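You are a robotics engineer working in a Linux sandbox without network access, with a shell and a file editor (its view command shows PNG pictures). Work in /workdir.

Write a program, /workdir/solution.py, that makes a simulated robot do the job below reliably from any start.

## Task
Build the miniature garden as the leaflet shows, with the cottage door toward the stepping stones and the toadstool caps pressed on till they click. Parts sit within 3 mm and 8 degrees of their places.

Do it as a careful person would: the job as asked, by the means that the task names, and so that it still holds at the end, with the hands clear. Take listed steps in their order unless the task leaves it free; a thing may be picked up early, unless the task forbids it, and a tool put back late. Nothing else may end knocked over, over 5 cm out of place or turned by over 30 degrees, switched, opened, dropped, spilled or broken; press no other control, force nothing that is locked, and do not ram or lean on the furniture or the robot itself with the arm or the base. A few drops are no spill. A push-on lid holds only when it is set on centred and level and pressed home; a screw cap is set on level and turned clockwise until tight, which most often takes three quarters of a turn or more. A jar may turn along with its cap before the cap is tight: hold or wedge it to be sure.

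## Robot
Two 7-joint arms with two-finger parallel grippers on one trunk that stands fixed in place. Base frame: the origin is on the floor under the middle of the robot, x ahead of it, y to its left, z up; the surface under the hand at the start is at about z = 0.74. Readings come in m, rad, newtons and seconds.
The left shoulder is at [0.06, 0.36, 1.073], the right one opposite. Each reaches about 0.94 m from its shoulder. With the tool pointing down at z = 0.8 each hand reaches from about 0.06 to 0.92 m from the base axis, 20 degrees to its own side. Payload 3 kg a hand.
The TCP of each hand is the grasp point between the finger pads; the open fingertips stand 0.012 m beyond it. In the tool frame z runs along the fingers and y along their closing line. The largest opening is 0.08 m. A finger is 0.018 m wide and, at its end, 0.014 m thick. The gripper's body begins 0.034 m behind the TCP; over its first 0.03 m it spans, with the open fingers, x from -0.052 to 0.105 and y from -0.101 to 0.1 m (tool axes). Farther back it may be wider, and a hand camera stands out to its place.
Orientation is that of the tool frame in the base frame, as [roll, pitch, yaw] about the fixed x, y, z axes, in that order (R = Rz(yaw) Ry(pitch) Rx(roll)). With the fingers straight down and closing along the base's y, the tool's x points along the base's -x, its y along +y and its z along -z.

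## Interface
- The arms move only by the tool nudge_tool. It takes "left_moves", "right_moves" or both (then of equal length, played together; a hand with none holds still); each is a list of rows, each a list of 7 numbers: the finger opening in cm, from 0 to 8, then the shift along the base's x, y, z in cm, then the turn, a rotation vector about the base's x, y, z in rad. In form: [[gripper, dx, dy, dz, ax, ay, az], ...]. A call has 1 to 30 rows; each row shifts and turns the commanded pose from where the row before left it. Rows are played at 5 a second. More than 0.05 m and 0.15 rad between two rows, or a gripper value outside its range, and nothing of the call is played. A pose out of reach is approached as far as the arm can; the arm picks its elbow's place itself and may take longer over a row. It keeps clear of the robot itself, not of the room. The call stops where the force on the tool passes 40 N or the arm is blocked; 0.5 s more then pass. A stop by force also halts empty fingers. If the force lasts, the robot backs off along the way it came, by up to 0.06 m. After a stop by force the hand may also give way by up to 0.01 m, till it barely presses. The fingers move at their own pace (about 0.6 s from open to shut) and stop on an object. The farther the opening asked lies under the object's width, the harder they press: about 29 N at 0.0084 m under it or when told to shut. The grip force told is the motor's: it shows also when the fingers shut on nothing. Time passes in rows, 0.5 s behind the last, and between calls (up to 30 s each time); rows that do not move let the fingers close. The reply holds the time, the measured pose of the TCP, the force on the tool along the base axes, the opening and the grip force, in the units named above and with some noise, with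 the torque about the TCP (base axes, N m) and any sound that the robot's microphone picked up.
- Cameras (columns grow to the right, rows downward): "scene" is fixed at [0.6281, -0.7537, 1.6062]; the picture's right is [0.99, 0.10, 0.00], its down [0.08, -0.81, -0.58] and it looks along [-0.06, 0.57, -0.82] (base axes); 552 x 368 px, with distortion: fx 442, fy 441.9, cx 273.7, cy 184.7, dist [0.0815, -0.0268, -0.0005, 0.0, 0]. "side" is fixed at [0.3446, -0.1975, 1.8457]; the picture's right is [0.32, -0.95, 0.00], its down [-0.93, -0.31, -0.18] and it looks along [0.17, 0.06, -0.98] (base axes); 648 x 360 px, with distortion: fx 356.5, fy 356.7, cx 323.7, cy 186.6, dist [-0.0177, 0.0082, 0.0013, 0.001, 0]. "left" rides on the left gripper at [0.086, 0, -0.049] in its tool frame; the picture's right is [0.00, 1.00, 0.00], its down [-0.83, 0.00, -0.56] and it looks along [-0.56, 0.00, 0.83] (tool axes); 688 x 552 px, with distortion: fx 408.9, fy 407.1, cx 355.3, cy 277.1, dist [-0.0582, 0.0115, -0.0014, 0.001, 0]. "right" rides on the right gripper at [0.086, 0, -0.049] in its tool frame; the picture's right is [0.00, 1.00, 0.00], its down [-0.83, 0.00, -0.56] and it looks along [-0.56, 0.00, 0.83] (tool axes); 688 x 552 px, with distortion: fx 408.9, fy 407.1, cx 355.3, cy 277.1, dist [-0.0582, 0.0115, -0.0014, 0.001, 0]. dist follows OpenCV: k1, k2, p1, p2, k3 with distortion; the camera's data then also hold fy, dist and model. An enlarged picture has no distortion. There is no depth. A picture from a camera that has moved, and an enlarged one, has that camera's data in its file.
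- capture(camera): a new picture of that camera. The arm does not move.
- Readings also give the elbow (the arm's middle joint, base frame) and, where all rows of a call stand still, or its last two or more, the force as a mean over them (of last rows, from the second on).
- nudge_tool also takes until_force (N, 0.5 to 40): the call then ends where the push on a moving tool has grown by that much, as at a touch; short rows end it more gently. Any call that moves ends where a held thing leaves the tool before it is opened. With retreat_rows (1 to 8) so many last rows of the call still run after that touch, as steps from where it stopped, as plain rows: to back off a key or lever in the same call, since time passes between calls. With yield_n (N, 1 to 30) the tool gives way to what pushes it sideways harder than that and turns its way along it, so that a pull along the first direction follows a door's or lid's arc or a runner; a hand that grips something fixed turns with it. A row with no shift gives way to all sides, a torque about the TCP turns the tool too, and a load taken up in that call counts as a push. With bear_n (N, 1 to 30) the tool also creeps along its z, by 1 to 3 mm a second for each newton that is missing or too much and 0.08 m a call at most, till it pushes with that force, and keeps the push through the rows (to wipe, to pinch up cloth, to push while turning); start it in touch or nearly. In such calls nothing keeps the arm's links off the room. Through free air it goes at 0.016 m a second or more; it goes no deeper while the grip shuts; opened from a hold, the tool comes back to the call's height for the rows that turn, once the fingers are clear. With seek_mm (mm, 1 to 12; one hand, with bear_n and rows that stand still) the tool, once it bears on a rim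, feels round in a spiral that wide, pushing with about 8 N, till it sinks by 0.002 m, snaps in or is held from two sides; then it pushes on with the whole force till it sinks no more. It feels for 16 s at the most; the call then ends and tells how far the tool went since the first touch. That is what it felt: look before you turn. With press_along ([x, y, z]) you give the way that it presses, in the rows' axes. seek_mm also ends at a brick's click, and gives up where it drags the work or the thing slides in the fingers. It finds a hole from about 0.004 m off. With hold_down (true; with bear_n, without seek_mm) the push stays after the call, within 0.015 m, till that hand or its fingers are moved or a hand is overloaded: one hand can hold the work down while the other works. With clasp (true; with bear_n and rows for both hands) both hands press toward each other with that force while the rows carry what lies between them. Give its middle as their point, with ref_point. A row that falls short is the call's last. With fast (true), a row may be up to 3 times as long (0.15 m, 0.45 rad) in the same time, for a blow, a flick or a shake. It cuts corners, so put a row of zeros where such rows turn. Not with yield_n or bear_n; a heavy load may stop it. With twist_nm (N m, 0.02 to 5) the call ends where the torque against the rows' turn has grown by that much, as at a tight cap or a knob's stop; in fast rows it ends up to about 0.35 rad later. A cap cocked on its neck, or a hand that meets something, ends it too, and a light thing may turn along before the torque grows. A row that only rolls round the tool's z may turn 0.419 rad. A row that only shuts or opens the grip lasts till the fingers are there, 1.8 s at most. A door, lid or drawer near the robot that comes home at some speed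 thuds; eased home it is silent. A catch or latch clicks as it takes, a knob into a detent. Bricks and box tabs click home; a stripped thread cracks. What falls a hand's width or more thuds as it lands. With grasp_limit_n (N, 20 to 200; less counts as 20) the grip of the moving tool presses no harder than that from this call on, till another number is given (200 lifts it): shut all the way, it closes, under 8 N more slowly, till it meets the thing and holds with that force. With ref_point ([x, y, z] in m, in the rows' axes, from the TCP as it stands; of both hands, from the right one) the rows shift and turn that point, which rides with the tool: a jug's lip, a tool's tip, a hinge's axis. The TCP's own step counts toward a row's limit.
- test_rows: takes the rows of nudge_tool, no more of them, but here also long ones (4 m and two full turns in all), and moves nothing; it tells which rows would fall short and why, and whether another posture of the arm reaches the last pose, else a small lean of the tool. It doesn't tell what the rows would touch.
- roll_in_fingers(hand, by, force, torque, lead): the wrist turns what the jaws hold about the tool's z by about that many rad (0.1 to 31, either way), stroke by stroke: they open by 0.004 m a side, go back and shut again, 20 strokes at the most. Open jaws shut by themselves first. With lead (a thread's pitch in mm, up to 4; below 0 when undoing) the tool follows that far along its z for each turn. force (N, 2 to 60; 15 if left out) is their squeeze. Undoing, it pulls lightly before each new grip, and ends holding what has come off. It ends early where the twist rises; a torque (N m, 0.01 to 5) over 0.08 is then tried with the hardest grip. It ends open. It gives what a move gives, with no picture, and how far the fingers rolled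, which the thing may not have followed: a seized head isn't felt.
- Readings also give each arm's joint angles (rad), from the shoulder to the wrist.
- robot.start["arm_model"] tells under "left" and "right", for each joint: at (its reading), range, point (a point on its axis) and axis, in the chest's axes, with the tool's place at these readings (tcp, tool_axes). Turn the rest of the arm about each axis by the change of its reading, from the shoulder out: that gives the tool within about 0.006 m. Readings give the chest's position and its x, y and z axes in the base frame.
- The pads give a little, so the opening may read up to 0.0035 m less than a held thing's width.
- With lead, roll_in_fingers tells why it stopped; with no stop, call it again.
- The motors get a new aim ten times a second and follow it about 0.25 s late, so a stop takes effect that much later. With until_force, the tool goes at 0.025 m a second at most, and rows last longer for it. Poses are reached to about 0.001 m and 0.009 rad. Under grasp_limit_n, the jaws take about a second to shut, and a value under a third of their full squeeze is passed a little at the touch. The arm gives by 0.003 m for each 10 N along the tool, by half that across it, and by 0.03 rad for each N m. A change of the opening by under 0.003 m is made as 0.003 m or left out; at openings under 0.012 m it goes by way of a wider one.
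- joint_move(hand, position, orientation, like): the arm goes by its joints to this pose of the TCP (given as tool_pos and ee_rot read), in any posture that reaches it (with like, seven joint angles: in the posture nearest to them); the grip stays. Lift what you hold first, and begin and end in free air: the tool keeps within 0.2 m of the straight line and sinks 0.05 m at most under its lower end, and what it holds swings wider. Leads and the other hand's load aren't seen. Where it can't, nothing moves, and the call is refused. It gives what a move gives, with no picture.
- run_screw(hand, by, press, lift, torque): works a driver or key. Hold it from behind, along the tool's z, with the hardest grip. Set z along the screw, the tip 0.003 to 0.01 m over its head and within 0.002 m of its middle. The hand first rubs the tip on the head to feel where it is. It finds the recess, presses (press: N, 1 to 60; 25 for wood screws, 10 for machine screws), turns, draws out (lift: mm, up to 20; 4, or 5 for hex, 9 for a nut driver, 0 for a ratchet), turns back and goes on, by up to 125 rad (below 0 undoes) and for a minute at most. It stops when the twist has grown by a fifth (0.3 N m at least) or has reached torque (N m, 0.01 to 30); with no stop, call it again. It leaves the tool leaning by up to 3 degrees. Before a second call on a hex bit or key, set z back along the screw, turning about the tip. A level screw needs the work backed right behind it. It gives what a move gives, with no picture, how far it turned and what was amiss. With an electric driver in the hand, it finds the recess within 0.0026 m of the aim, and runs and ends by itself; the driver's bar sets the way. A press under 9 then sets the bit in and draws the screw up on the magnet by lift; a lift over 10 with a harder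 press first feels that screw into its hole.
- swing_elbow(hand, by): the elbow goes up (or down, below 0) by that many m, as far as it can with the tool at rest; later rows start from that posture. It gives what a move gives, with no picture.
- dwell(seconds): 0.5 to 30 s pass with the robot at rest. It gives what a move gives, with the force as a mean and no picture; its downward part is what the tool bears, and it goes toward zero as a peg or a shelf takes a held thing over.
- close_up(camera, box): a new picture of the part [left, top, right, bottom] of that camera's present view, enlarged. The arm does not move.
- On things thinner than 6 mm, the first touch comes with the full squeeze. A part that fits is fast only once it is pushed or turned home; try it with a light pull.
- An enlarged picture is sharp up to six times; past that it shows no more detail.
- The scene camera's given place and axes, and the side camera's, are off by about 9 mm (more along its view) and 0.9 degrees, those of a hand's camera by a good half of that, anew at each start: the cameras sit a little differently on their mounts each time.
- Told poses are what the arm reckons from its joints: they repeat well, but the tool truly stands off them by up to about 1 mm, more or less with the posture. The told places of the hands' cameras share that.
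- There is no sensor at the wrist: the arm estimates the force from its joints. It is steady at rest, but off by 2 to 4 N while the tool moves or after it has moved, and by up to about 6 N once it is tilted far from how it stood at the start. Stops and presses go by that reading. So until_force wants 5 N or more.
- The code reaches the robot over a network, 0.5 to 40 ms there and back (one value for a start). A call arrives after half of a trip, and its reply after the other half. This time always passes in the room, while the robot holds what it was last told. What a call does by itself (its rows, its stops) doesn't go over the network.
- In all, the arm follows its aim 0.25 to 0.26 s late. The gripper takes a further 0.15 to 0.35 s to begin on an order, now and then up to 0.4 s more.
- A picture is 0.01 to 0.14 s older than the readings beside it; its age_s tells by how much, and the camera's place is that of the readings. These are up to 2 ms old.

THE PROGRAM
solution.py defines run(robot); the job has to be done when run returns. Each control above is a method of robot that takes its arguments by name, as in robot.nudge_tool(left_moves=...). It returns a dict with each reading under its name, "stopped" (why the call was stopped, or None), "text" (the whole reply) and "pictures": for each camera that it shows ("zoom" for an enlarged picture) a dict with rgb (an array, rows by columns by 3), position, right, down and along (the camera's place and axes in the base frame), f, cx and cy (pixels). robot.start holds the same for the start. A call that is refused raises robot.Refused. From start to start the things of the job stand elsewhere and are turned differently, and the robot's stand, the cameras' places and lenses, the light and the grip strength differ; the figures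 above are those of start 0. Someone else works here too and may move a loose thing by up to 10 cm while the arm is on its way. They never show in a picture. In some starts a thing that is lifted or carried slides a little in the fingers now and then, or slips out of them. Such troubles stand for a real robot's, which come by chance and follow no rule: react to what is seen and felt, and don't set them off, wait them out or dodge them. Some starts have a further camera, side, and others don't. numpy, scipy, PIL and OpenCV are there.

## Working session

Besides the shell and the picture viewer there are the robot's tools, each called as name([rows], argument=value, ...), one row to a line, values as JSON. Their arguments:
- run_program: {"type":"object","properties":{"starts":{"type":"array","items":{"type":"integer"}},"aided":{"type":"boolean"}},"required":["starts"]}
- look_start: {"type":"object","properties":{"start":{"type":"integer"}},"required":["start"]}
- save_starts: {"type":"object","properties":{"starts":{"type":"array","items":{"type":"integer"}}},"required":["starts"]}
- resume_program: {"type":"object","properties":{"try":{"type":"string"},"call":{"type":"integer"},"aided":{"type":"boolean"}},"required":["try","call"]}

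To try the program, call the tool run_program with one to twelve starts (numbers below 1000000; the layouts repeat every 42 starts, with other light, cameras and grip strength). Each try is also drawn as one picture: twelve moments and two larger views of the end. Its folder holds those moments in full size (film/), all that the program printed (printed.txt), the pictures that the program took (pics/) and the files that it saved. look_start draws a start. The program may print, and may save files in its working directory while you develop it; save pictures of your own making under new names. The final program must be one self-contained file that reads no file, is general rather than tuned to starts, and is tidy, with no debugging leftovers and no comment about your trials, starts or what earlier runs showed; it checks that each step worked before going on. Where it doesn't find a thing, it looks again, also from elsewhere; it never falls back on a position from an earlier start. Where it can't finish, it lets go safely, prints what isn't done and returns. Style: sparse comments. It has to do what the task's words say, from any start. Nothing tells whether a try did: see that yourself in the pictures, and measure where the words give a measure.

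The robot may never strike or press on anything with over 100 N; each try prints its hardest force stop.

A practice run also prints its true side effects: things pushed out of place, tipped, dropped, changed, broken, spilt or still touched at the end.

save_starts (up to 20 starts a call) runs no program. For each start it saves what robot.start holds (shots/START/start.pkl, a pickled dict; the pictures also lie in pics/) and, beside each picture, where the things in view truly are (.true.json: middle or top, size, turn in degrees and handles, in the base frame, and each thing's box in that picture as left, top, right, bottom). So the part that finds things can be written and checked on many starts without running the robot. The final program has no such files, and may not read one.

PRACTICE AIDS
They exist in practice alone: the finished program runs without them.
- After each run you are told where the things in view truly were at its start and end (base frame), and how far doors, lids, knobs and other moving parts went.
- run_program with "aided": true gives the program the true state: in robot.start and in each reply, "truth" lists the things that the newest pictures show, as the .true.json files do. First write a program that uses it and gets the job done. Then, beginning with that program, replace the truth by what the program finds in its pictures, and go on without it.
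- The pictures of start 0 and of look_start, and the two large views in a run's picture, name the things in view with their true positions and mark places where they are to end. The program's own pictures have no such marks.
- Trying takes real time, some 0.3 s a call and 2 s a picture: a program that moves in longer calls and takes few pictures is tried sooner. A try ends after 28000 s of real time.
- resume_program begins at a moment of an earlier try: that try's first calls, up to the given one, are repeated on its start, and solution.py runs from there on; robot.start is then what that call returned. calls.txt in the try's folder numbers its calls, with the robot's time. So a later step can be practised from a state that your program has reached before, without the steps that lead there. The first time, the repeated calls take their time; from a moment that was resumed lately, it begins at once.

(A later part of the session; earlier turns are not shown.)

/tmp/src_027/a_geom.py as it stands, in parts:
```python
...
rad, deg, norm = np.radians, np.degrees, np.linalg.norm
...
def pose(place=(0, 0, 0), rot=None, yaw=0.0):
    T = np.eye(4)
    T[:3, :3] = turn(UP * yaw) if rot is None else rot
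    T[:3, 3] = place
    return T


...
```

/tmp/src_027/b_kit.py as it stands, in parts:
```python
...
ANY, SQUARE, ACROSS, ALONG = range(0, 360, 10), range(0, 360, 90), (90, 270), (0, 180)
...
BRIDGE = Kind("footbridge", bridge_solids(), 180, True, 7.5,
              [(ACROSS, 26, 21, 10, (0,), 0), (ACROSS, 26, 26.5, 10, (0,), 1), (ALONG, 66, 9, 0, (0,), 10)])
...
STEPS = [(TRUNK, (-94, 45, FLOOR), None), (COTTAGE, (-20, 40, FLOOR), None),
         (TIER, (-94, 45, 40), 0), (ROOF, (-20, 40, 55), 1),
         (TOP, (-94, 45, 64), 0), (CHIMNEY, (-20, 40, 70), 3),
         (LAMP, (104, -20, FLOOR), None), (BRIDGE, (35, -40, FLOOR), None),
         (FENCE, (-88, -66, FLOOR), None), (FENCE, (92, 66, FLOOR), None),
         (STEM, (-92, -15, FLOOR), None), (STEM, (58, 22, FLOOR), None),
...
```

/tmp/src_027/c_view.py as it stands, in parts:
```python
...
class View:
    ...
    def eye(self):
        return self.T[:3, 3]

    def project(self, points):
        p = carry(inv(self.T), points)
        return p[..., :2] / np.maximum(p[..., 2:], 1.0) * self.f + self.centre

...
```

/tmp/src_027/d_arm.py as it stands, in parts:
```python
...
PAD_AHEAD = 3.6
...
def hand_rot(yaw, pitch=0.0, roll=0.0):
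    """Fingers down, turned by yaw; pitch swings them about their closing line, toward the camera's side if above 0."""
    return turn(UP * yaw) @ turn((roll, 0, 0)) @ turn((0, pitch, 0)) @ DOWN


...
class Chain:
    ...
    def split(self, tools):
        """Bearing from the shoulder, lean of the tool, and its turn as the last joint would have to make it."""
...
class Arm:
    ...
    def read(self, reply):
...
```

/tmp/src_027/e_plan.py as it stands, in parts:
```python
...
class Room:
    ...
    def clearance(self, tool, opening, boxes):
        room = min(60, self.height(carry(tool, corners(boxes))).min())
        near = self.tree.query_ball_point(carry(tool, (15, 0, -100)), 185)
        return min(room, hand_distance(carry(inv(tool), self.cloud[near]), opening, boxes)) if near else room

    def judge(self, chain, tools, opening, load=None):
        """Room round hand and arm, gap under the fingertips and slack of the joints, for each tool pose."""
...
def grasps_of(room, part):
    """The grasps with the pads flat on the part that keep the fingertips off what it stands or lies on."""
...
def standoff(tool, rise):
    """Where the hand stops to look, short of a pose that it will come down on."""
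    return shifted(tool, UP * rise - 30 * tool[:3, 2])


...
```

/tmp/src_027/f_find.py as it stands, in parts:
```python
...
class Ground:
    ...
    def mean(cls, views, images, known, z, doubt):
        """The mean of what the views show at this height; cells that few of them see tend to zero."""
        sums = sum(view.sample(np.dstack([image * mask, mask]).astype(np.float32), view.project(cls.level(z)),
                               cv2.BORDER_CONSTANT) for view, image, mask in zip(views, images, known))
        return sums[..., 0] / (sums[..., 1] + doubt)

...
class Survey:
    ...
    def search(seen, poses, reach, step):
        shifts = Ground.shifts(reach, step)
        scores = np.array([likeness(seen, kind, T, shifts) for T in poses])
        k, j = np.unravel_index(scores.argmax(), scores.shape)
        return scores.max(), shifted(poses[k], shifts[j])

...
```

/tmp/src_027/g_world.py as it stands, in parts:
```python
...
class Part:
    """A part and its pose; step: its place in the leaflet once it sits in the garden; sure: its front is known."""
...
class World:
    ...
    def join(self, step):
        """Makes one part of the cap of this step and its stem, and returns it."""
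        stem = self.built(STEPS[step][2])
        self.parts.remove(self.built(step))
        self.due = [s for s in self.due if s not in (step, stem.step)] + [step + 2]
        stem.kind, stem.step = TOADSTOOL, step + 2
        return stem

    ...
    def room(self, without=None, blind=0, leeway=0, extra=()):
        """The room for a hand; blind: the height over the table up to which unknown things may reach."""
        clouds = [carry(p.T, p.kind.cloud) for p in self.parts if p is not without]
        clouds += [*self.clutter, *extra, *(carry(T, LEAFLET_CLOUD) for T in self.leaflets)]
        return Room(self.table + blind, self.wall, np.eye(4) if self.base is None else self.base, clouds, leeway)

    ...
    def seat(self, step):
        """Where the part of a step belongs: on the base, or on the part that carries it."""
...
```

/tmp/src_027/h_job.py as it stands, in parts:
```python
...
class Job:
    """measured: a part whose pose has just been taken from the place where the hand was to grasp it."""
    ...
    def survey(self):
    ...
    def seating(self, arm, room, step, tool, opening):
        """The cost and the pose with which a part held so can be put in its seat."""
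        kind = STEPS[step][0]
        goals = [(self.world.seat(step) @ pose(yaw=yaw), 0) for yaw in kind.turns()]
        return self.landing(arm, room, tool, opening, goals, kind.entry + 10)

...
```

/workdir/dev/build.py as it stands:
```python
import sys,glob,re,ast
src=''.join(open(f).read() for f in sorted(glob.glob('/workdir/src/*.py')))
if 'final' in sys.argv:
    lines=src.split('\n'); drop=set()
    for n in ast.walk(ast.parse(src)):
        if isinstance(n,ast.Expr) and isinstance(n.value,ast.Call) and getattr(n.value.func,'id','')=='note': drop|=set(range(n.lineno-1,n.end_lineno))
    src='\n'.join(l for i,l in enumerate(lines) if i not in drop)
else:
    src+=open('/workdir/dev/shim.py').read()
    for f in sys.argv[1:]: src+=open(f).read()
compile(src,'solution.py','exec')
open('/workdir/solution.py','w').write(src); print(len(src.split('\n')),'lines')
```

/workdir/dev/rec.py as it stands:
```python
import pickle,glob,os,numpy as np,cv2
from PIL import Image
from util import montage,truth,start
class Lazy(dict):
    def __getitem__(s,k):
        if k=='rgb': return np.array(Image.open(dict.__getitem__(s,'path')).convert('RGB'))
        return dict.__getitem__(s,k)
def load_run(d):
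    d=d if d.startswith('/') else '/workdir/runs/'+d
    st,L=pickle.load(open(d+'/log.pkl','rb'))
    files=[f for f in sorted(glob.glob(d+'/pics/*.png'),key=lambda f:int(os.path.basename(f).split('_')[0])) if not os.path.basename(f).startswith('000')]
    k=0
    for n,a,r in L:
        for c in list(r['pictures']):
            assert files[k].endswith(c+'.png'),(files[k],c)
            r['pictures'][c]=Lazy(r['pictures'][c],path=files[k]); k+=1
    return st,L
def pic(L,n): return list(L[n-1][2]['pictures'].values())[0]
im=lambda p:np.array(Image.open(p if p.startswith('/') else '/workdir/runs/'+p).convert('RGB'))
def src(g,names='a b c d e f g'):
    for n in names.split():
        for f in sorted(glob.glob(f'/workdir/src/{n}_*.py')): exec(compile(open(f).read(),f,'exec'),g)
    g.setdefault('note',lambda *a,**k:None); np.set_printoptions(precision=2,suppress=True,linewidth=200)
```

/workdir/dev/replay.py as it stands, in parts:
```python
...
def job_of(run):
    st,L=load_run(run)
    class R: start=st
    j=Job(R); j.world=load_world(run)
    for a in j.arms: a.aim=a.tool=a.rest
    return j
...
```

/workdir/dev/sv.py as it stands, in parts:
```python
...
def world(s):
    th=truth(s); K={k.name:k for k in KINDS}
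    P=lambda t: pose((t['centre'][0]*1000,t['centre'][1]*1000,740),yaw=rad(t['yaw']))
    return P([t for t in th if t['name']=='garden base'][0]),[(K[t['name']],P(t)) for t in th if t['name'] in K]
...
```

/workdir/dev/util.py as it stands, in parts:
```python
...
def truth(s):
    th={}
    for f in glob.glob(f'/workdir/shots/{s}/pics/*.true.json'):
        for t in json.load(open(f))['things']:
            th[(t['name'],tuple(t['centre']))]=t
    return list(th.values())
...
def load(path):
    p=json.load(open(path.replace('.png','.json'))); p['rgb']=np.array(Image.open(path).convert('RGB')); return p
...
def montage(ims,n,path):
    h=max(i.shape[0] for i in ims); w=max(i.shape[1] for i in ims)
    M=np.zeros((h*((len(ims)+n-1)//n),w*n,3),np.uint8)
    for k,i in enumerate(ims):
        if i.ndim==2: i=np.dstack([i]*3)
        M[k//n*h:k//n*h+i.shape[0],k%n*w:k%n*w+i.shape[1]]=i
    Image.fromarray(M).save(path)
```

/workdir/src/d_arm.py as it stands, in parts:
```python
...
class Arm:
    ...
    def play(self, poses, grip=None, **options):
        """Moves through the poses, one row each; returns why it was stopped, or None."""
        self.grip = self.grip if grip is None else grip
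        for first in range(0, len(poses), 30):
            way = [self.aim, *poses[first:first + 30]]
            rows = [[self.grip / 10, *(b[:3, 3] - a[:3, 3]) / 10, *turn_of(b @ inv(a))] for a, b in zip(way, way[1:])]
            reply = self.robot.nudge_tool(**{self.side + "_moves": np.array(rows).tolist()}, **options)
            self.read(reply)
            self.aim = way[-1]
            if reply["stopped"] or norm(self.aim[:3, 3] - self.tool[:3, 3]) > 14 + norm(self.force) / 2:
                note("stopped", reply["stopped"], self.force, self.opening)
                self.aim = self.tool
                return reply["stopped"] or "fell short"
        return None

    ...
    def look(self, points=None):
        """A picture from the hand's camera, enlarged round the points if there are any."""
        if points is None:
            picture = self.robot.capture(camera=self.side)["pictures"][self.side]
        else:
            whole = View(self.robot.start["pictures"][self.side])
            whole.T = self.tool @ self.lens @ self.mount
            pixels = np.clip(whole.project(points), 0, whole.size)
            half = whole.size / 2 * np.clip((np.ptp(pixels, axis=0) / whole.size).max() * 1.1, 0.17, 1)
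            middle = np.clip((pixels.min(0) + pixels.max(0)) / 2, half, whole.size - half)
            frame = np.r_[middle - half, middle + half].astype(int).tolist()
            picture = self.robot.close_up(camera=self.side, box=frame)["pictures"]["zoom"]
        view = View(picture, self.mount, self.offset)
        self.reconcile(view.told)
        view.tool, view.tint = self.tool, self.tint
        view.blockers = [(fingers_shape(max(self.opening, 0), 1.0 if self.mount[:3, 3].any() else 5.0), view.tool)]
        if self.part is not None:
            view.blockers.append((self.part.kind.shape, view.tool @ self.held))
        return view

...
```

```bash
cd /workdir; awk 'NR>=196 && NR<=224' runs/027_start34/calls.txt | tr '\n' ';' | sed 's/ s / /g; s/nudge_tool/N/g; s/close_up/Z/g; s/capture/C/g'; echo; cd dev; python3 -c "
from util import *
import cv2
ims=[]
for n in '226_right 227_zoom 235_zoom 238_zoom 243_zoom 248_right 250_right 253_right 256_zoom 258_zoom 262_zoom 269_right 271_right 274_right 277_zoom 279_zoom'.split():
    i=np.array(Image.open(f'../runs/027_start34/pics/{n}.png').convert('RGB'))[::-1,::-1]
    i=cv2.resize(i,(344,276),interpolation=cv2.INTER_AREA); cv2.putText(i,n,(5,20),0,0.6,(255,255,0),2); ims.append(i)
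    j=json.load(open(f'../runs/027_start34/pics/{n}.json')); print(n,np.round(j['position'],3),np.round(j['along'],2))
montage(ims,4,'/tmp/m.png')"
```

```text
196 441.6 N;197 442.5 N;198 444.6 N;199 445.5 N;200 447.4 N;201 449.5 N;202 452.6 N;203 452.6 Z;204 456.9 N;205 456.9 Z;206 459.2 N;207 461.1 N;208 463.0 N;209 466.5 N;210 466.6 Z;211 469.9 N;212 471.4 N;213 474.9 N;214 476.7 N;215 476.7 C;216 479.4 N;217 479.4 C;218 483.7 N;219 483.7 C;220 516.8 N;221 516.8 Z;222 518.7 N;223 518.8 Z;224 554.3 N;
226_right [ 0.603 -0.401  0.881] [ 0.01  0.69 -0.72]
227_zoom [ 0.603 -0.401  0.881] [ 0.01  0.69 -0.72]
235_zoom [ 0.602 -0.401  0.906] [ 0.01  0.68 -0.73]
238_zoom [ 0.797 -0.453  0.851] [ 0.8   0.14 -0.59]
243_zoom [ 0.797 -0.454  0.851] [ 0.8   0.14 -0.59]
248_right [ 0.74  -0.418  1.014] [ 0.56 -0.05 -0.83]
250_right [ 0.8   -0.531  0.995] [ 0.32  0.46 -0.83]
253_right [ 0.819 -0.32   0.995] [ 0.24 -0.51 -0.83]
256_zoom [ 0.798 -0.549  0.853] [ 0.87 -0.22 -0.44]
258_zoom [ 0.796 -0.598  0.853] [ 0.9   0.09 -0.44]
262_zoom [ 0.943 -0.59   0.894] [ 0.19 -0.1  -0.98]
269_right [ 0.746 -0.535  0.972] [ 0.73 -0.18 -0.65]
271_right [ 0.77  -0.665  0.956] [ 0.68  0.33 -0.65]
274_right [ 0.829 -0.433  0.956] [ 0.44 -0.62 -0.65]
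277_zoom [ 0.826 -0.565  0.854] [ 0.87 -0.23 -0.44]
279_zoom [ 0.826 -0.565  0.854] [ 0.87 -0.23 -0.44]
```

View /tmp/m.png

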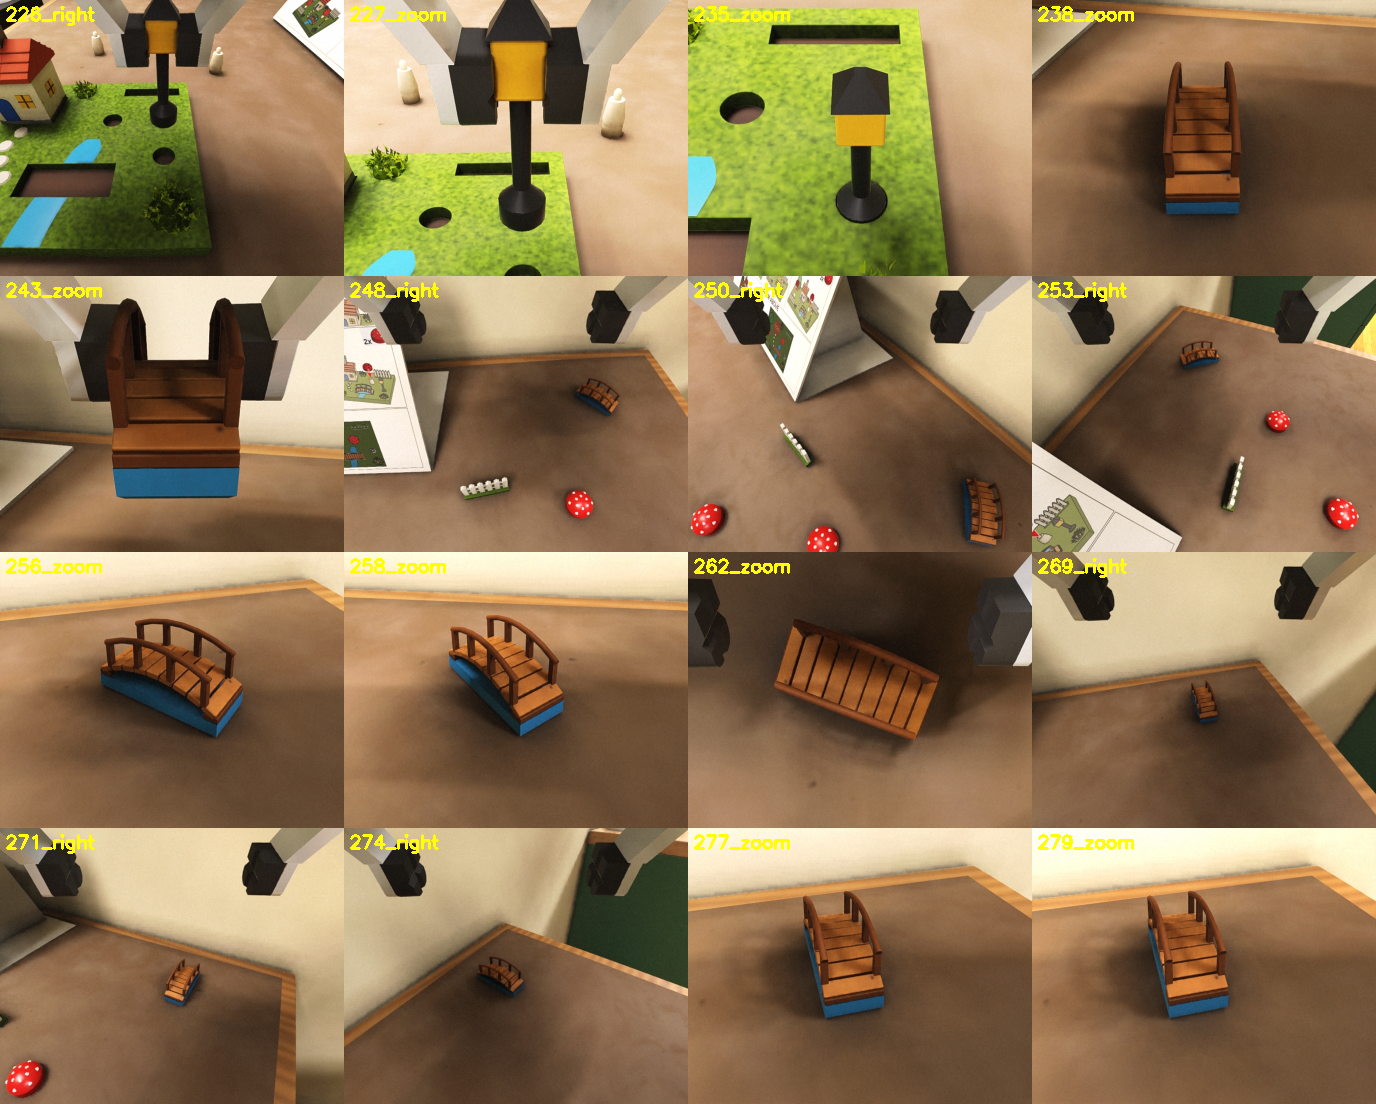

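save_starts(starts=[41,34])

```text
shots/41: start.pkl, pics/000_scene.true.json, pics/000_right.true.json, pics/000_left.true.json, pics/000_side.true.json
shots/34: start.pkl, pics/000_scene.true.json, pics/000_right.true.json, pics/000_left.true.json, pics/000_side.true.json
```

```bash
cd /workdir; cat dev/t_far5.py; cat src/g_world.py
```

```text
from t_far import *
import replay
for n in eval(sys.argv[1]):
    j,part,desc=case(n); t=time.time(); kind=part.kind; how='G'; w=j.world
    plan=j.choose([part],lambda arm,room,g,b:j.righting(arm,room,kind,g,b))
    if plan is None: how='P'; plan=j.choose_pinch(part)
    out=''
    if plan:
        arm,_,g=plan; tool=part.T@g.tool; w.parts.remove(part)
        arm.part,arm.grasp,arm.held=part,g,inv(g.tool); arm.aim=arm.tool=shifted(tool,g.way[-1]) if g.way else standoff(tool,RISE); arm.opening=g.width
        room=w.room(); cost,goal=j.staging(arm,room,kind,g.tool,g.release,part.T[:3,:3] if g.way else np.eye(3))
        if goal is None or np.isinf(cost): out='NO STAGE'
        else:
            calls=[0]; orig=room.judge
            def judge(*a): calls[0]+=1; return orig(*a)
            room.judge=judge; out='NO ROUTE'
            for m in (18,12,6):
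                calls[0]=0
                if room.route(arm,standoff(goal@g.tool,25),g.width,m): out=f'margin {m} variant {calls[0]-2}'; break
        if how=='P':
            pads=carry(tool,(0,0,PAD_AHEAD)); out+=f' | push {(g.opening-g.width-10)/2:.0f} h {pads[2]-740:.0f} pitch {deg(np.arccos(-tool[2,2])):.0f} cam {np.sign(tool[2,0]):.0f} cost {g.cost:.1f} total {LAST["pinch"]:.1f}'
    print(desc,how if plan else 'NONE',out,round(time.time()-t),flush=True)


# ---------------------------------------------------------------- what is known of the table

class Part:
    """A part and its pose; step: its place in the leaflet once it sits in the garden; sure: its front is known."""

    def __init__(self, kind, T):
        self.kind, self.T, self.step, self.sure = kind, T, None, kind is not COTTAGE

    def middle(self):
        return carry(self.T, self.kind.shape.middle)

    def around(self, margin):
        return carry(self.T, corners([self.kind.bounds(margin)]))


class World:
    """The table and what stands on it; a part in a hand is not among the parts.

    due: the steps that make up the garden; refuted: parts that were believed to be there, but did not show from close by.
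    """

    def __init__(self):
        self.table, self.wall, self.base, self.leaflets = 740.0, np.inf, None, []
        self.mat, self.clutter, self.parts, self.refuted = None, [], [], []
        self.due = [step for step, (kind, _, _) in enumerate(STEPS) if kind is not TOADSTOOL]
        self.surveyed, self.rng = False, np.random.default_rng(0)

    def built(self, step):
        return next((p for p in self.parts if p.step == step), None)

    def undone(self):
        """The open steps; that of a cap stays open till the cap has clicked."""
        return [step for step in self.due if not self.built(step) or STEPS[step][0] is CAP]

    def join(self, step):
        """Makes one part of the cap of this step and its stem, and returns it."""
        stem = self.built(STEPS[step][2])
        self.parts.remove(self.built(step))
        self.due = [s for s in self.due if s not in (step, stem.step)] + [step + 2]
        stem.kind, stem.step = TOADSTOOL, step + 2
        return stem

    def topmost(self):
        """The built parts that carry no other."""
        built = sorted((p for p in self.parts if p.step is not None), key=lambda p: p.step)
        return list({STEPS[p.step][1][:2]: p for p in built}.values())

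    def loose(self, kind=None):
        return [p for p in self.parts if p.step is None and kind in (None, p.kind)]

    def room(self, without=None, blind=0, leeway=0, extra=()):
        """The room for a hand; blind: the height over the table up to which unknown things may reach."""
        clouds = [carry(p.T, p.kind.cloud) for p in self.parts if p is not without]
        clouds += [*self.clutter, *extra, *(carry(T, LEAFLET_CLOUD) for T in self.leaflets)]
        return Room(self.table + blind, self.wall, np.eye(4) if self.base is None else self.base, clouds, leeway)

    def scenery(self):
        return [(shape, T) for T in self.leaflets for shape in (BOARD, STAND)]

    def hiding(self, without=None):
        shapes = [(p.kind.shape, p.T) for p in self.parts if p is not without]
        return shapes + self.scenery() + [(SLAB, self.base), (SHRUBS, self.base)]

    def over_base(self, points, margin):
        return (abs(carry(inv(self.base), points)[..., :2]) < SLAB.high[:2] + margin).all(-1)

    def hue_share(self, part, views, T):
        return hue_share(views, part.kind, T, self.hiding(part))

    def refit(self, part, views, spread):
        """Corrects a part's pose if enough of its edges show; returns their share, lessened where its colour is wrong."""
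        about = part.middle() if part.step is None else part.T[:3, 3]
        T, share = fit(views, part.kind.edges, part.T, about, part.kind.shape.radius, spread, others=self.hiding(part))
        share *= min(0.5 + 1.25 * self.hue_share(part, views, T), 1)
        note("refit", part.kind.name, T[:3, 3], T[:3, 3] - part.T[:3, 3], deg(turn_of(T @ inv(part.T))), share, views=views, part=(part.kind, T))
        if share > 0.45:
            part.T = T
        return share

    def fit_base(self, views, spread, about, guess):
        built = [p for p in self.parts if p.step is not None]
        edges = lawn_edges([STEPS[p.step][1][:2] for p in built])
        riders = [(p.kind.shape, guess @ inv(self.base) @ p.T) for p in built]
        T, share = fit(views, edges, guess, about, 130, spread, others=[*riders, (SHRUBS, guess)])
        note("base", carry(T @ inv(self.base), about) - about, deg(wrap(yaw_of(T) - yaw_of(self.base))), share, views=views, edges=(edges, T))
        return T if share > 0.33 else None

    def refit_base(self, views, spread, about, guess=None):
        """Corrects the base's pose, with all that sits on it; returns whether it was found."""
        T = self.fit_base(views, spread, about, self.base if guess is None else guess)
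        if T is not None:
            for part in self.parts:
                if part.step is not None:
                    part.T = T @ inv(self.base) @ part.T
            self.base = T
        return T is not None

    def align(self, views, about):
        """Corrects the pose of views taken from one place, so that the base in the first lies just where it is known to be."""
        T = self.fit_base(views[:1], (0.7, 0.7, 0.7, 1e-4, 1e-4, 0.003), about, self.base)
        for view in views if T is not None else ():
            view.T = self.base @ inv(T) @ view.T

    def seat(self, step):
        """Where the part of a step belongs: on the base, or on the part that carries it."""
        _, seat, on = STEPS[step]
        if on is None:
            return self.base @ pose(seat)
        support = self.built(on)
        yaw = yaw_of(support.T if support.kind.keyed else self.base)
        return pose(carry(support.T, np.subtract(seat, STEPS[on][1])), yaw=yaw)

    def in_place(self, part):
        kind, seat, _ = STEPS[part.step]
        off = inv(self.base @ pose(seat)) @ part.T
        askew = abs(wrap(yaw_of(off), kind.period)) if kind.keyed else 0
        return norm(off[:2, 3]) < 2.8 and abs(off[2, 3]) < 2.8 and max(tilt_of(off), askew) < rad(7)

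    def study(self, views):
        """Surveys of the views in which the leaflets and the garden count as background."""
        behind = self.scenery() + [(p.kind.shape, p.T) for p in self.parts if p.step is not None]
        surveys = [Survey(v, self.table, Ground.holds(self.mat, v.on_level(v.pixels(), self.table)) & ~v.covered(behind, 2))
                   for v in views]
        for s in surveys:
            lawn = s.view.covered([(SLAB, self.base), (SHRUBS, self.base)], 3)
            s.odd[lawn] *= np.clip(1 - 3 * match(s.colour[lawn], *COLOURS["lawn"]), 0, 1)
        return surveys

    def take_stock(self, surveys, wanted, fallen, least=1.0):
        """Forgets loose parts that have gone from where they were, and looks for those that are wanted."""
        for part in self.loose():
            near = best_views(surveys, part.middle(), 3)
            if len(near) > 1 and likeness(near, part.kind, part.T, Ground.shifts(4, 2)).max() < 0.42:
                note("gone", part.kind.name, part.T[:3, 3])
                self.parts.remove(part)
        for s in surveys:
            s.odd[s.view.covered([(p.kind.shape, p.T) for p in self.loose()], 1)] = 0
        for kind in (TOADSTOOL, CAP, ROOF, TIER, TOP, BRIDGE, TRUNK, FENCE, COTTAGE, LAMP, STEM, CHIMNEY):
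            missing, doubtful = wanted.count(kind) - sum(p.kind is kind for p in self.parts), []
            for score, T in self.sightings(surveys, kind, fallen) if missing > 0 else ():
                note("sighting", kind.name, T[:3, 3], deg(yaw_of(T)), deg(tilt_of(T)), score)
                doubtful.append((score, T))
                if score > (1.4 if fallen else 1.25):
                    missing -= self.admit(kind, T)
                if not missing:
                    break
            if fallen and missing > 0:
                leaning = [loosen(surveys, kind, T, self.rng) for _, T in sorted(doubtful, key=lambda found: -found[0])[:4]]
                doubtful += [(score - 0.15, T) for score, T in leaning]
            for score, T in sorted(doubtful, key=lambda found: -found[0]):
                if missing > 0 and score > (least if len(surveys) > 4 or not self.was_refuted(Part(kind, T)) else 1.25):
                    note("doubtful", kind.name, T[:3, 3], deg(tilt_of(T)), score)
                    missing -= self.admit(kind, T)

    def was_refuted(self, part):
        return sum(p.kind is part.kind and norm(p.middle() - part.middle()) < 20 for p in self.refuted)

    def sightings(self, surveys, kind, fallen):
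        upright, on_base = [np.eye(4)], self.over_base(Ground.level(0), 0)
        ways = [(upright + kind.rests(), 0, self.mat & ~on_base), (upright + kind.rests(), LAWN, on_base)]
        for rests, height, allowed in ways if fallen else [(upright, 0, self.mat & ~on_base)]:
            for part in self.parts:
                allowed = allowed & (norm(Ground.XY - part.middle()[:2], axis=2) > 0.8 * part.kind.span)
            floor = self.table + height
            for xy in spots(surveys, kind, floor + np.mean([carry(T, kind.shape.middle)[2] for T in rests]), allowed):
                score, T = examine(surveys, kind, rests, np.r_[xy, floor])
                if score > 0.7 and self.vacant(Part(kind, T)):
                    yield score, T

    def vacant(self, part):
        return all(norm(p.middle() - part.middle()) > 0.5 * (p.kind.span + part.kind.span) for p in self.parts)

    def admit(self, kind, T):
        """Adds a part unless another one fills its place."""
        part = Part(kind, T)
        free = self.vacant(part)
        if free:
            self.parts.append(part)
            self.clutter = [c for c in self.clutter if norm(c[:, :2] - part.middle()[:2], axis=1).mean() > kind.span + 15]
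        return free

    def map_clutter(self, surveys):
        for s in surveys:
            s.known &= ~s.view.covered(self.hiding(), 4)
        inner = binary_erosion(self.mat, iterations=5)
        self.clutter = find_clutter(surveys, self.table, inner & ~self.over_base(Ground.level(0), 5))

    def clearings(self, kind, room):
        """Free places on the table where a part may be set down, those in easy reach of both arms first."""
        places = Ground.level(self.table)[::10, ::10][binary_erosion(self.mat, iterations=20)[::10, ::10]]
        free = np.minimum(cKDTree(room.cloud[:, :2]).query(places[:, :2])[0] - kind.span, 70)
        cost = norm(places[:, :2] - (520, 0), axis=1) - 5 * free
        usable = (free > 20) & ~self.over_base(places, kind.span + 20)
        return places[usable][np.argsort(cost[usable])]
```

```bash
cd /workdir; cat dev/t_far.py | head -40; cd dev; python3 -c "
from util import *
for s in (41,34):
  for t in truth(s):
    if t['name'] in('leaflet','garden base'): print(s,{k:v for k,v in t.items() if k!='box'})
"; cat > /workdir/dev/x_only.py <<'E'

def _assemble(self):
    self.survey()
Job.assemble = _assemble
E
cd /workdir; python3 dev/build.py dev/x_only.py
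```

```text
from replay import *
LAST={}
def note(*w,**k):
    if w[0] in('pinch','chosen'): LAST[w[0]]=w[1]
import replay; replay.note=note
KS=[k for k,_,_ in STEPS[:14]]
def case(n):
    if n<0:
        j=job_of('020_start43'); j.world.rng=np.random.default_rng(-n); return j,[p for p in j.world.loose(STEM) if p.T[0,3]>900][0],'real43'
    rng=np.random.default_rng(n); j=job_of('020_start43'); w=j.world; kind=KS[n%14]
    while True:
        lx=rng.choice([rng.uniform(775,825),rng.uniform(850,870)]); ly=rng.uniform(-130,30)
        L=pose((lx,ly,740),yaw=rad(rng.uniform(-3,3))); wall=1010 if lx<830 else 1061
        side=rng.choice([-1,-1,1]); p=carry(L,(rng.uniform(0,200),side*(210+kind.span+rng.uniform(19,100)),0))
        reach=min(norm(p[:2]-(60,y)) for y in (360,-360))
        if 815<reach<892 and p[0]+kind.span<wall-30: break
    w.leaflets=[L,pose((816,ly+880,740))]; w.wall=wall; w.clutter=[]; w.base=pose((519,ly-15,740))
    part=Part(kind,pose(p,yaw=rng.uniform(0,7))); part.sure=True; w.parts=[part]
    for a in j.arms: a.aim=a.tool=a.rest
    return j,part,f'{n} {kind.name:16s} side {side:2d} reach {reach:.0f} lx {carry(inv(L),p)[0]:.0f} gap {abs(carry(inv(L),p)[1])-210-kind.span:.0f} wall {wall-p[0]:.0f} yaw {deg(yaw_of(part.T)):.0f}'
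if __name__=='__main__':
  for n in eval(sys.argv[1]):
    j,part,desc=case(n); t=time.time(); kind=part.kind; how='G'
    plan=j.choose([part],lambda arm,room,g,b:0)
    if plan is None: how='P'; plan=j.choose_pinch(part)
    print(desc,how if plan else 'NONE',round(LAST['pinch' if how=='P' else 'chosen'],1),plan and how=='P' and (round(plan[2].width),round(plan[2].cost,1)),plan and how=='P' and (part.T@plan[2].tool)[:3,2],round(time.time()-t),flush=True)
41 {'name': 'garden base', 'centre': [0.791, -0.091, 0.752], 'size': [0.26, 0.17, 0.024], 'yaw': 84.0, 'tilt': 0, 'foot_top_z': [0.74, 0.764]}
34 {'name': 'garden base', 'centre': [0.5, -0.281, 0.752], 'size': [0.26, 0.17, 0.024], 'yaw': -1.0, 'tilt': 0, 'foot_top_z': [0.74, 0.764]}
2259 lines
```

run_program(starts=[41,34])

```text
start 41: the program ran to its end; ended at 112 s after 40 calls; force stops 0; side effects: none; picture: runs/029_start41/film.png
truly, at the start (base frame, m): garden base middle [0.791, -0.091, 0.752], turned 84.0 degrees; cottage middle [0.548, -0.076, 0.766], turned 156.0 degrees; footbridge middle [0.874, -0.295, 0.758], turned -130.0 degrees; picket fence middle [0.644, -0.094, 0.758], turned -75.0 degrees; picket fence middle [0.601, -0.273, 0.758], turned 56.0 degrees; fir trunk middle [0.714, 0.179, 0.774], turned -86.0 degrees; toadstool stem middle [0.819, -0.358, 0.757], turned -67.0 degrees; toadstool stem middle [0.783, -0.43, 0.757], turned 2.0 degrees; lamp post middle [0.795, 0.228, 0.773], turned -100.0 degrees; cottage roof middle [0.639, 0.126, 0.755], turned 103.0 degrees; chimney middle [0.455, 0.031, 0.759], turned 176.0 degrees; lower fir tier middle [0.799, 0.316, 0.752], turned -91.0 degrees; fir top middle [0.607, 0.239, 0.761], turned 19.0 degrees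; toadstool cap middle [0.898, -0.402, 0.749], turned 64.0 degrees; toadstool cap middle [0.756, -0.31, 0.749], turned 61.0 degrees; spout middle [0.66, 0.445, 0.754], turned -90.0 degrees
truly, at the end (base frame, m): garden base middle [0.791, -0.091, 0.752], turned 84.0 degrees; cottage middle [0.548, -0.076, 0.766], turned 156.0 degrees; footbridge middle [0.874, -0.295, 0.758], turned -130.0 degrees; picket fence middle [0.644, -0.094, 0.758], turned -75.0 degrees; picket fence middle [0.601, -0.273, 0.758], turned 56.0 degrees; fir trunk middle [0.714, 0.179, 0.774], turned -86.0 degrees; toadstool stem middle [0.819, -0.358, 0.757], turned -67.0 degrees; toadstool stem middle [0.783, -0.43, 0.757], turned 2.0 degrees; lamp post middle [0.795, 0.228, 0.773], turned -100.0 degrees; cottage roof middle [0.639, 0.126, 0.755], turned 103.0 degrees; chimney middle [0.455, 0.031, 0.759], turned 176.0 degrees; lower fir tier middle [0.799, 0.316, 0.752], turned -91.0 degrees; fir top middle [0.607, 0.239, 0.761], turned 19.0 degrees; toadstool cap middle [0.898, -0.402, 0.749], turned 64.0 degrees; toadstool cap middle [0.756, -0.31, 0.749], turned 61.0 degrees; smallest slate middle [0.645, 0.515, 0.745], turned -90.0 degrees
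Not done: fir trunk, cottage, lower fir tier, cottage roof, fir top, chimney, lamp post, footbridge, picket fence, picket fence, toadstool stem, toadstool stem, toadstool cap, toadstool cap
real time 169 cpu 66

start 34: the program ran to its end; ended at 115 s after 41 calls; force stops 0; side effects: none; picture: runs/029_start34/film.png
truly, at the start (base frame, m): garden base middle [0.5, -0.281, 0.752], turned -1.0 degrees; cottage middle [0.724, 0.19, 0.766], turned 57.0 degrees; footbridge middle [0.905, -0.434, 0.758], turned 10.0 degrees; picket fence middle [0.514, -0.48, 0.758], turned 101.0 degrees; picket fence middle [0.807, -0.395, 0.758], turned 96.0 degrees; fir trunk middle [0.703, -0.037, 0.774], turned -55.0 degrees; toadstool stem middle [0.677, -0.144, 0.757], turned 169.0 degrees; toadstool stem middle [0.505, -0.077, 0.757], turned 66.0 degrees; lamp post middle [0.667, 0.171, 0.773], turned -96.0 degrees; cottage roof middle [0.567, 0.058, 0.755], turned 125.0 degrees; chimney middle [0.684, 0.113, 0.759], turned 71.0 degrees; lower fir tier middle [0.861, 0.206, 0.752], turned -154.0 degrees; fir top middle [0.597, 0.175, 0.761], turned 144.0 degrees; toadstool cap middle [0.779, -0.508, 0.749], turned 24.0 degrees; toadstool cap middle [0.684, -0.415, 0.749], turned -113.0 degrees; spout middle [0.61, 0.345, 0.754], turned -90.0 degrees
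truly, at the end (base frame, m): garden base middle [0.5, -0.281, 0.752], turned -1.0 degrees; cottage middle [0.724, 0.19, 0.766], turned 57.0 degrees; footbridge middle [0.905, -0.434, 0.758], turned 10.0 degrees; picket fence middle [0.514, -0.48, 0.758], turned 101.0 degrees; picket fence middle [0.807, -0.395, 0.758], turned 96.0 degrees; fir trunk middle [0.703, -0.037, 0.774], turned -55.0 degrees; toadstool stem middle [0.677, -0.144, 0.757], turned 169.0 degrees; toadstool stem middle [0.505, -0.077, 0.757], turned 66.0 degrees; lamp post middle [0.667, 0.171, 0.773], turned -96.0 degrees; cottage roof middle [0.567, 0.058, 0.755], turned 125.0 degrees; chimney middle [0.684, 0.113, 0.759], turned 71.0 degrees; lower fir tier middle [0.861, 0.206, 0.752], turned -154.0 degrees; fir top middle [0.597, 0.175, 0.761], turned 144.0 degrees; toadstool cap middle [0.779, -0.508, 0.749], turned 24.0 degrees; toadstool cap middle [0.684, -0.415, 0.749], turned -113.0 degrees; largest slate middle [0.59, 0.535, 0.745], turned -90.0 degrees
Not done: fir trunk, cottage, lower fir tier, cottage roof, fir top, chimney, lamp post, footbridge, picket fence, picket fence, toadstool stem, toadstool stem, toadstool cap, toadstool cap
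real time 170 cpu 66
```

```bash
cd /workdir/dev; cat ../runs/029_start41/notes.txt | grep -E "surveyed|calibrated"; cat > t_seat.py <<'E'
from replay import *
def built_to(j,step):
    w=j.world; w.parts=[]
    for s in range(step):
        p=Part(STEPS[s][0],np.eye(4)); p.step=s; p.sure=True; p.T=w.seat(s); w.parts.append(p)
def options(j,step):
    w=j.world; kind=STEPS[step][0]; room=w.room(); out=[]
    part=Part(kind,pose((520,0,740))); seen=set()
    for g in grasps_of(room,part):
        if g.family in seen: continue
        seen.add(g.family)
        for arm in j.arms:
            c,goal=j.seating(arm,room,step,g.tool,g.release)
            if np.isfinite(c): out.append((round(c+g.cost,1),arm.side,g.family))
    return sorted(out)
if __name__=='__main__':
    j=job_of(sys.argv[1])
    for step in range(14):
        built_to(j,step); t=time.time(); o=options(j,step)
        print(step,STEPS[step][0].name,j.world.seat(step)[:3,3],len(o),o[:2],round(time.time()-t),flush=True)
E
python3 t_seat.py 029_start41
```

```text
19 calibrated right 9 [790.93 -91.24 740.05] 84.12 [ -5.46   3.62 -15.71] [-5.55  0.79 -1.38] 0.97
38 calibrated left 7 [790.73 -90.5  740.78] 84.05 [ 0.69 -2.26  3.14] [ 0.82 -6.93  8.77] 0.98
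38 surveyed 1109.0 [(array([909.03, -24.4 , 739.77]), np.float64(-0.6779959538258062)), (array([915.89, 859.23, 740.03]), np.float64(-0.055953629866937846))] 14 [1209, 318, 2876, 77, 498, 818, 290, 139, 1135, 237, 247, 264, 503]
0 fir trunk [ 736.43 -180.07  750.  ] 17 [(np.float64(0.0), 'right', (8, 41, 0, 0, 0)), (np.float64(0.5), 'right', (8, 41, -10, 0, 0))] 2
1 cottage [ 749.07 -106.98  750.  ] 43 [(np.float64(0.1), 'right', (40, 30, 0, 0, 90)), (np.float64(0.6), 'right', (40, 30, 10, 0, 90))] 4
2 lower fir tier [ 736.43 -180.07  780.  ] 16 [(np.float64(0.0), 'right', (52, 10.5, 0, 0, 0)), (np.float64(0.5), 'right', (52, 10.5, -10, 0, 0))] 1
3 cottage roof [ 749.07 -106.98  795.  ] 43 [(np.float64(2.4), 'right', (54, 13, 0, 0, 0)), (np.float64(2.9), 'right', (54, 19, 0, 0, 0))] 1
4 fir top [ 736.43 -180.07  804.  ] 23 [(np.float64(0.5), 'right', (38, 10.5, 0, 0, 0)), (np.float64(0.8), 'right', (38, 10.5, -10, 0, 0))] 1
5 chimney [ 749.07 -106.98  810.  ] 20 [(np.float64(0.5), 'right', (14, 28, 0, 0, 0)), (np.float64(1.3), 'right', (14, 28, -10, 0, 0))] 1
6 lamp post [821.6   10.13 750.  ] 11 [(np.float64(1.3), 'left', (13, 46, -20, 0, 0)), (np.float64(1.6), 'left', (13, 46, 20, 0, 0))] 0
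7 footbridge [834.34 -60.57 750.  ] 0 [] 1
8 picket fence [ 847.45 -185.6   750.  ] 5 [(np.float64(9.2), 'right', (54, 25, 10, 0, 0)), (np.float64(10.5), 'right', (54, 25, 20, 0, 0))] 2
9 picket fence [734.82   7.11 750.  ] 37 [(np.float64(4.9), 'left', (4, 26, 0, 19, 90)), (np.float64(5.2), 'left', (4, 19, 40, 19, 90))] 2
10 toadstool stem [ 796.31 -184.3   750.  ] 7 [(np.float64(1.4), 'right', (17, 18.5, -10, 0, 0)), (np.float64(2.2), 'right', (17, 18.5, 0, 0, 0))] 1
11 toadstool stem [775.06 -31.27 750.  ] 3 [(np.float64(2.5), 'right', (17, 18.5, 0, 0, 0)), (np.float64(4.0), 'right', (17, 18.5, -10, 0, 0))] 1
12 toadstool cap [ 796.31 -184.3   778.  ] 5 [(np.float64(0.0), 'right', (32, 10.5, 0, 0, 0)), (np.float64(0.5), 'right', (32, 10.5, 10, 0, 0))] 1
13 toadstool cap [775.06 -31.27 778.  ] 17 [(np.float64(0.0), 'right', (32, 10.5, 0, 0, 0)), (np.float64(0.5), 'right', (32, 10.5, -10, 0, 0))] 1
```

```bash
cd /workdir/dev; cat > t_seat2.py <<'E'
from t_seat import *
j=job_of('029_start41'); built_to(j,7)
BRIDGE.grips=[(ACROSS, 26, 21, 10, (0,-9,9,-17,17), 0), (ACROSS, 26, 26.5, 10, (0,-9,9,-17,17), 1)]
for o in options(j,7): print(o)
E
python3 t_seat2.py; cd /workdir; grep -h "truly" -r runs/*/printed.txt | head -2; python3 - <<'E'
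import glob,pickle,numpy as np,re
seen={}
for f in sorted(glob.glob('/workdir/runs/*/notes.txt')):
    s=int(f.split('start')[1].split('/')[0])%42
    t=open(f).read()
    m=re.search(r'calibrated right \d+ \[([^\]]*)\] (\S+)',t); l=re.search(r'surveyed (\S+) \[\(array\(\[([^\]]*)\]',t)
    if m and l: seen[s]=(np.array(m[1].split(),float)[:2].round(),round(float(m[2])),l[1],l[2])
for s in sorted(seen): print(s,*seen[s])
E
```

```text
0 [564. -77.] -172 1013.0 816.68, -79.51, 739.94
1 [ 519. -123.] -8 1013.0  775.99, -103.69,  739.79
2 [ 660. -161.] -174 1010.0  819.52, -119.08,  739.59
3 [518. -81.] -2 1061.0  866.82, -130.84,  739.56
4 [ 599. -182.] -88 1010.0  820.55, -175.18,  739.76
5 [655. -81.] -90 1061.0 866.79, -80.37, 739.87
6 [650. -95.] -167 1013.0 813.37, -71.67, 740.04
7 [559. -55.] 155 1061.0 782.04,  -6.67, 739.62
8 [577. -25.] -82 1010.0 816.05, -30.28, 739.46
9 [515. -85.] -76 1010.0 818.91, -65.3 , 739.76
10 [512.  40.] -53 1061.0 867.18, -29.99, 739.92
11 [ 653. -108.] -174 1010.0 817.35, -98.36, 739.97
12 [673.  10.] -171 1109.0 903.07,  13.05, 739.82
13 [427. -52.] 36 1013.0 812.27, -49.57, 739.77
14 [604.  20.] -90 1010.0 806.99,   8.93, 739.34
15 [594.  20.] 99 1010.0 814.93,  30.83, 739.6 
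16 [536.  15.] -170 1058.0 850.52,  -2.58, 739.71
17 [538. -70.] -85 1013.0 822.99, -19.2 , 739.75
18 [ 543. -128.] -95 1061.0 868.36, -79.66, 739.69
19 [631.  -3.] -90 1058.0 866.05, -29.41, 739.73
22 [424. 153.] -29 1010.0 808.48, 115.13, 739.81
23 [607. -14.] -84 1010.0 804.44,  69.62, 740.03
26 [420. -84.] -162 1010.0 816.21, -29.47, 739.36
34 [ 500. -281.] -1 1061.0  847.28, -112.98,  739.52
41 [791. -91.] 84 1109.0 909.03, -24.4 , 739.77
```

```bash
cd /workdir/dev; cat > t_seat3.py <<'E'
from t_seat import *
j=job_of('029_start41'); built_to(j,7); w=j.world; room=w.room()
for h in (21,26.5):
 for shift in (-17,0,17):
  for d in (90,270):
    for arm in j.arms:
        row=[]
        for pitch in range(-40,41,10):
            R=hand_rot(rad(d-90),rad(pitch)); tool=w.seat(7)@pose((shift,0,h)-PAD_AHEAD*R[:,2],R)
            f,g,s=room.judge(arm.chain,[tool,standoff(tool,17.5)],32)
            c=room.clearance(tool,32,arm.chain.body)
            row.append(f'{c:3.0f}/{f.min():3.0f}/{s.min():5.2f}')
        print(h,f'{shift:3d}',f'{d:3d}',arm.side[0],' '.join(row))
E
python3 t_seat3.py
```

```text
21 -17  90 r  -3/ -3/ 0.27   0/  0/ 0.22   0/  0/ 0.08   0/ -1/-1.00   0/ -1/-1.00   0/ -1/-1.00   4/ -1/-1.00   0/ -1/-1.00   0/ -1/-1.00
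21 -17  90 l  -3/ -1/-1.00   0/ -1/-1.00   0/ -1/-1.00   0/ -1/-1.00   0/ -1/-1.00   0/ -1/-1.00   4/ -1/-1.00   0/ -1/-1.00   0/ -1/-1.00
21 -17 270 r  -3/ -1/-1.00   1/ -1/-1.00   0/ -1/-1.00   0/ -1/-1.00   0/ -1/-1.00   0/ -1/-1.00   0/  0/ 0.08   0/  0/ 0.22   0/  0/ 0.27
21 -17 270 l  -3/ -1/-1.00   1/ -1/-1.00   0/ -1/-1.00   0/ -1/-1.00   0/ -1/-1.00   0/ -1/-1.00   0/ -1/-1.00   0/ -1/-1.00   0/ -1/-1.00
21   0  90 r  -3/ -3/ 0.19   0/  0/ 0.11   0/ -1/-1.00   0/ -1/-1.00   6/ -1/-1.00   1/ -1/-1.00   0/ -1/-1.00   0/ -1/-1.00   0/ -1/-1.00
21   0  90 l  -3/ -1/-1.00   0/ -1/-1.00   0/ -1/-1.00   0/ -1/-1.00   6/ -1/-1.00   1/ -1/-1.00   0/ -1/-1.00   0/ -1/-1.00   0/ -1/-1.00
21   0 270 r  -3/ -1/-1.00   1/ -1/-1.00   4/ -1/-1.00   5/ -1/-1.00   6/ -1/-1.00   0/ -1/-1.00   0/ -1/-1.00   0/  0/ 0.11   0/  0/ 0.19
21   0 270 l  -3/ -1/-1.00   1/ -1/-1.00   4/ -1/-1.00   5/ -1/-1.00   6/ -1/-1.00   0/ -1/-1.00   0/ -1/-1.00   0/ -1/-1.00   0/ -1/-1.00
21  17  90 r  -3/ -3/ 0.08   0/ -1/-1.00   0/ -1/-1.00   6/ -1/-1.00   3/ -1/-1.00   0/ -1/-1.00   0/ -1/-1.00   0/ -1/-1.00   0/ -1/-1.00
21  17  90 l  -3/ -1/-1.00   0/ -1/-1.00   0/ -1/-1.00   6/ -1/-1.00   3/ -1/-1.00   0/ -1/-1.00   0/ -1/-1.00   0/ -1/-1.00   0/ -1/-1.00
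21  17 270 r  -3/ -1/-1.00   0/ -1/-1.00   3/ -1/-1.00   3/ -1/-1.00   5/ -1/-1.00   6/ -1/-1.00   0/ -1/-1.00   0/ -1/-1.00   0/  0/ 0.08
21  17 270 l  -3/ -1/-1.00   0/ -1/-1.00   3/ -1/-1.00   3/ -1/-1.00   5/ -1/-1.00   6/ -1/-1.00   0/ -1/-1.00   0/ -1/-1.00   0/ -1/-1.00
26.5 -17  90 r  -3/ -3/ 0.29   0/  0/ 0.24   0/  0/ 0.10   0/ -1/-1.00   0/ -1/-1.00   0/ -1/-1.00   4/ -1/-1.00   0/ -1/-1.00   0/ -1/-1.00
26.5 -17  90 l  -3/ -1/-1.00   0/ -1/-1.00   0/ -1/-1.00   0/ -1/-1.00   0/ -1/-1.00   0/ -1/-1.00   4/ -1/-1.00   0/ -1/-1.00   0/ -1/-1.00
26.5 -17 270 r   0/ -1/-1.00   1/ -1/-1.00   0/ -1/-1.00   0/ -1/-1.00   0/ -1/-1.00   0/ -1/-1.00   0/  0/ 0.10   0/  0/ 0.24   0/  0/ 0.29
26.5 -17 270 l   0/ -1/-1.00   1/ -1/-1.00   0/ -1/-1.00   0/ -1/-1.00   0/ -1/-1.00   0/ -1/-1.00   0/ -1/-1.00   0/ -1/-1.00   0/ -1/-1.00
26.5   0  90 r  -3/ -3/ 0.21   0/  0/ 0.13   0/ -1/-1.00   0/ -1/-1.00   7/ -1/-1.00   5/ -1/-1.00   0/ -1/-1.00   0/ -1/-1.00   0/ -1/-1.00
26.5   0  90 l  -3/ -1/-1.00   0/ -1/-1.00   0/ -1/-1.00   0/ -1/-1.00   7/ -1/-1.00   5/ -1/-1.00   0/ -1/-1.00   0/ -1/-1.00   0/ -1/-1.00
26.5   0 270 r   0/ -1/-1.00   4/ -1/-1.00   5/ -1/-1.00   6/ -1/-1.00   7/ -1/-1.00   0/ -1/-1.00   0/ -1/-1.00   0/  0/ 0.13   0/  0/ 0.21
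26.5   0 270 l   0/ -1/-1.00   4/ -1/-1.00   5/ -1/-1.00   6/ -1/-1.00   7/ -1/-1.00   0/ -1/-1.00   0/ -1/-1.00   0/ -1/-1.00   0/ -1/-1.00
26.5  17  90 r  -3/ -3/ 0.11   0/ -1/-1.00   2/ -1/-1.00   9/ -1/-1.00   8/ -1/-1.00   0/ -1/-1.00   0/ -1/-1.00   0/ -1/-1.00   0/ -1/-1.00
26.5  17  90 l  -3/ -1/-1.00   0/ -1/-1.00   2/ -1/-1.00   9/ -1/-1.00   8/ -1/-1.00   0/ -1/-1.00   0/ -1/-1.00   0/ -1/-1.00   0/ -1/-1.00
26.5  17 270 r   0/ -1/-1.00   2/ -1/-1.00   3/ -1/-1.00   5/ -1/-1.00   9/ -1/-1.00   9/ -1/-1.00   2/ -1/-1.00   0/ -1/-1.00   0/  0/ 0.11
26.5  17 270 l   0/ -1/-1.00   2/ -1/-1.00   3/ -1/-1.00   5/ -1/-1.00   9/ -1/-1.00   9/ -1/-1.00   2/ -1/-1.00   0/ -1/-1.00   0/ -1/-1.00
```

```bash
cd /workdir; ls runs/027_start41/pics | grep png | head -22 | tr '\n' ' '; cd dev; python3 - <<'E'
from rec import *
st,L=load_run('029_start41')
best=None
ims=[]
for n,(name,k,r) in enumerate(L):
    for c,p in r['pictures'].items():
        P={**p,'rgb':p['rgb']}
        import util
        o=np.array([0.909,-0.0244,0.745]); u=np.array([0,-1,0.]); v=np.array([0.1485,0,0.257]); v/=np.linalg.norm(v)
        U,V=np.meshgrid(np.linspace(-.21,.21,1000),np.linspace(.297,0,707))
        q=util.project(P,o+U[...,None]*u+V[...,None]*v).astype(np.float32)
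        inside=((q>0)&(q<(688,552))).all(-1).mean(); size=np.linalg.norm(q[350,0]-q[350,-1])
        if inside>0.85: ims.append((size,cv2.remap(P['rgb'],q[...,0],q[...,1],cv2.INTER_CUBIC))); print(n,inside,size)
ims.sort(key=lambda x:-x[0]); Image.fromarray(ims[0][1]).save('/tmp/m.png')
E
```

```text
000_left.png 000_right.png 000_scene.png 000_side.png 004_right.png 006_right.png 008_right.png 011_right.png 014_right.png 016_right.png 018_right.png 021_right.png 023_right.png 027_left.png 029_left.png 032_left.png 034_left.png 037_left.png 039_left.png 041_left.png 044_left.png 046_left.png Traceback (most recent call last):
  File "<stdin>", line 14, in <module>
IndexError: list index out of range
```

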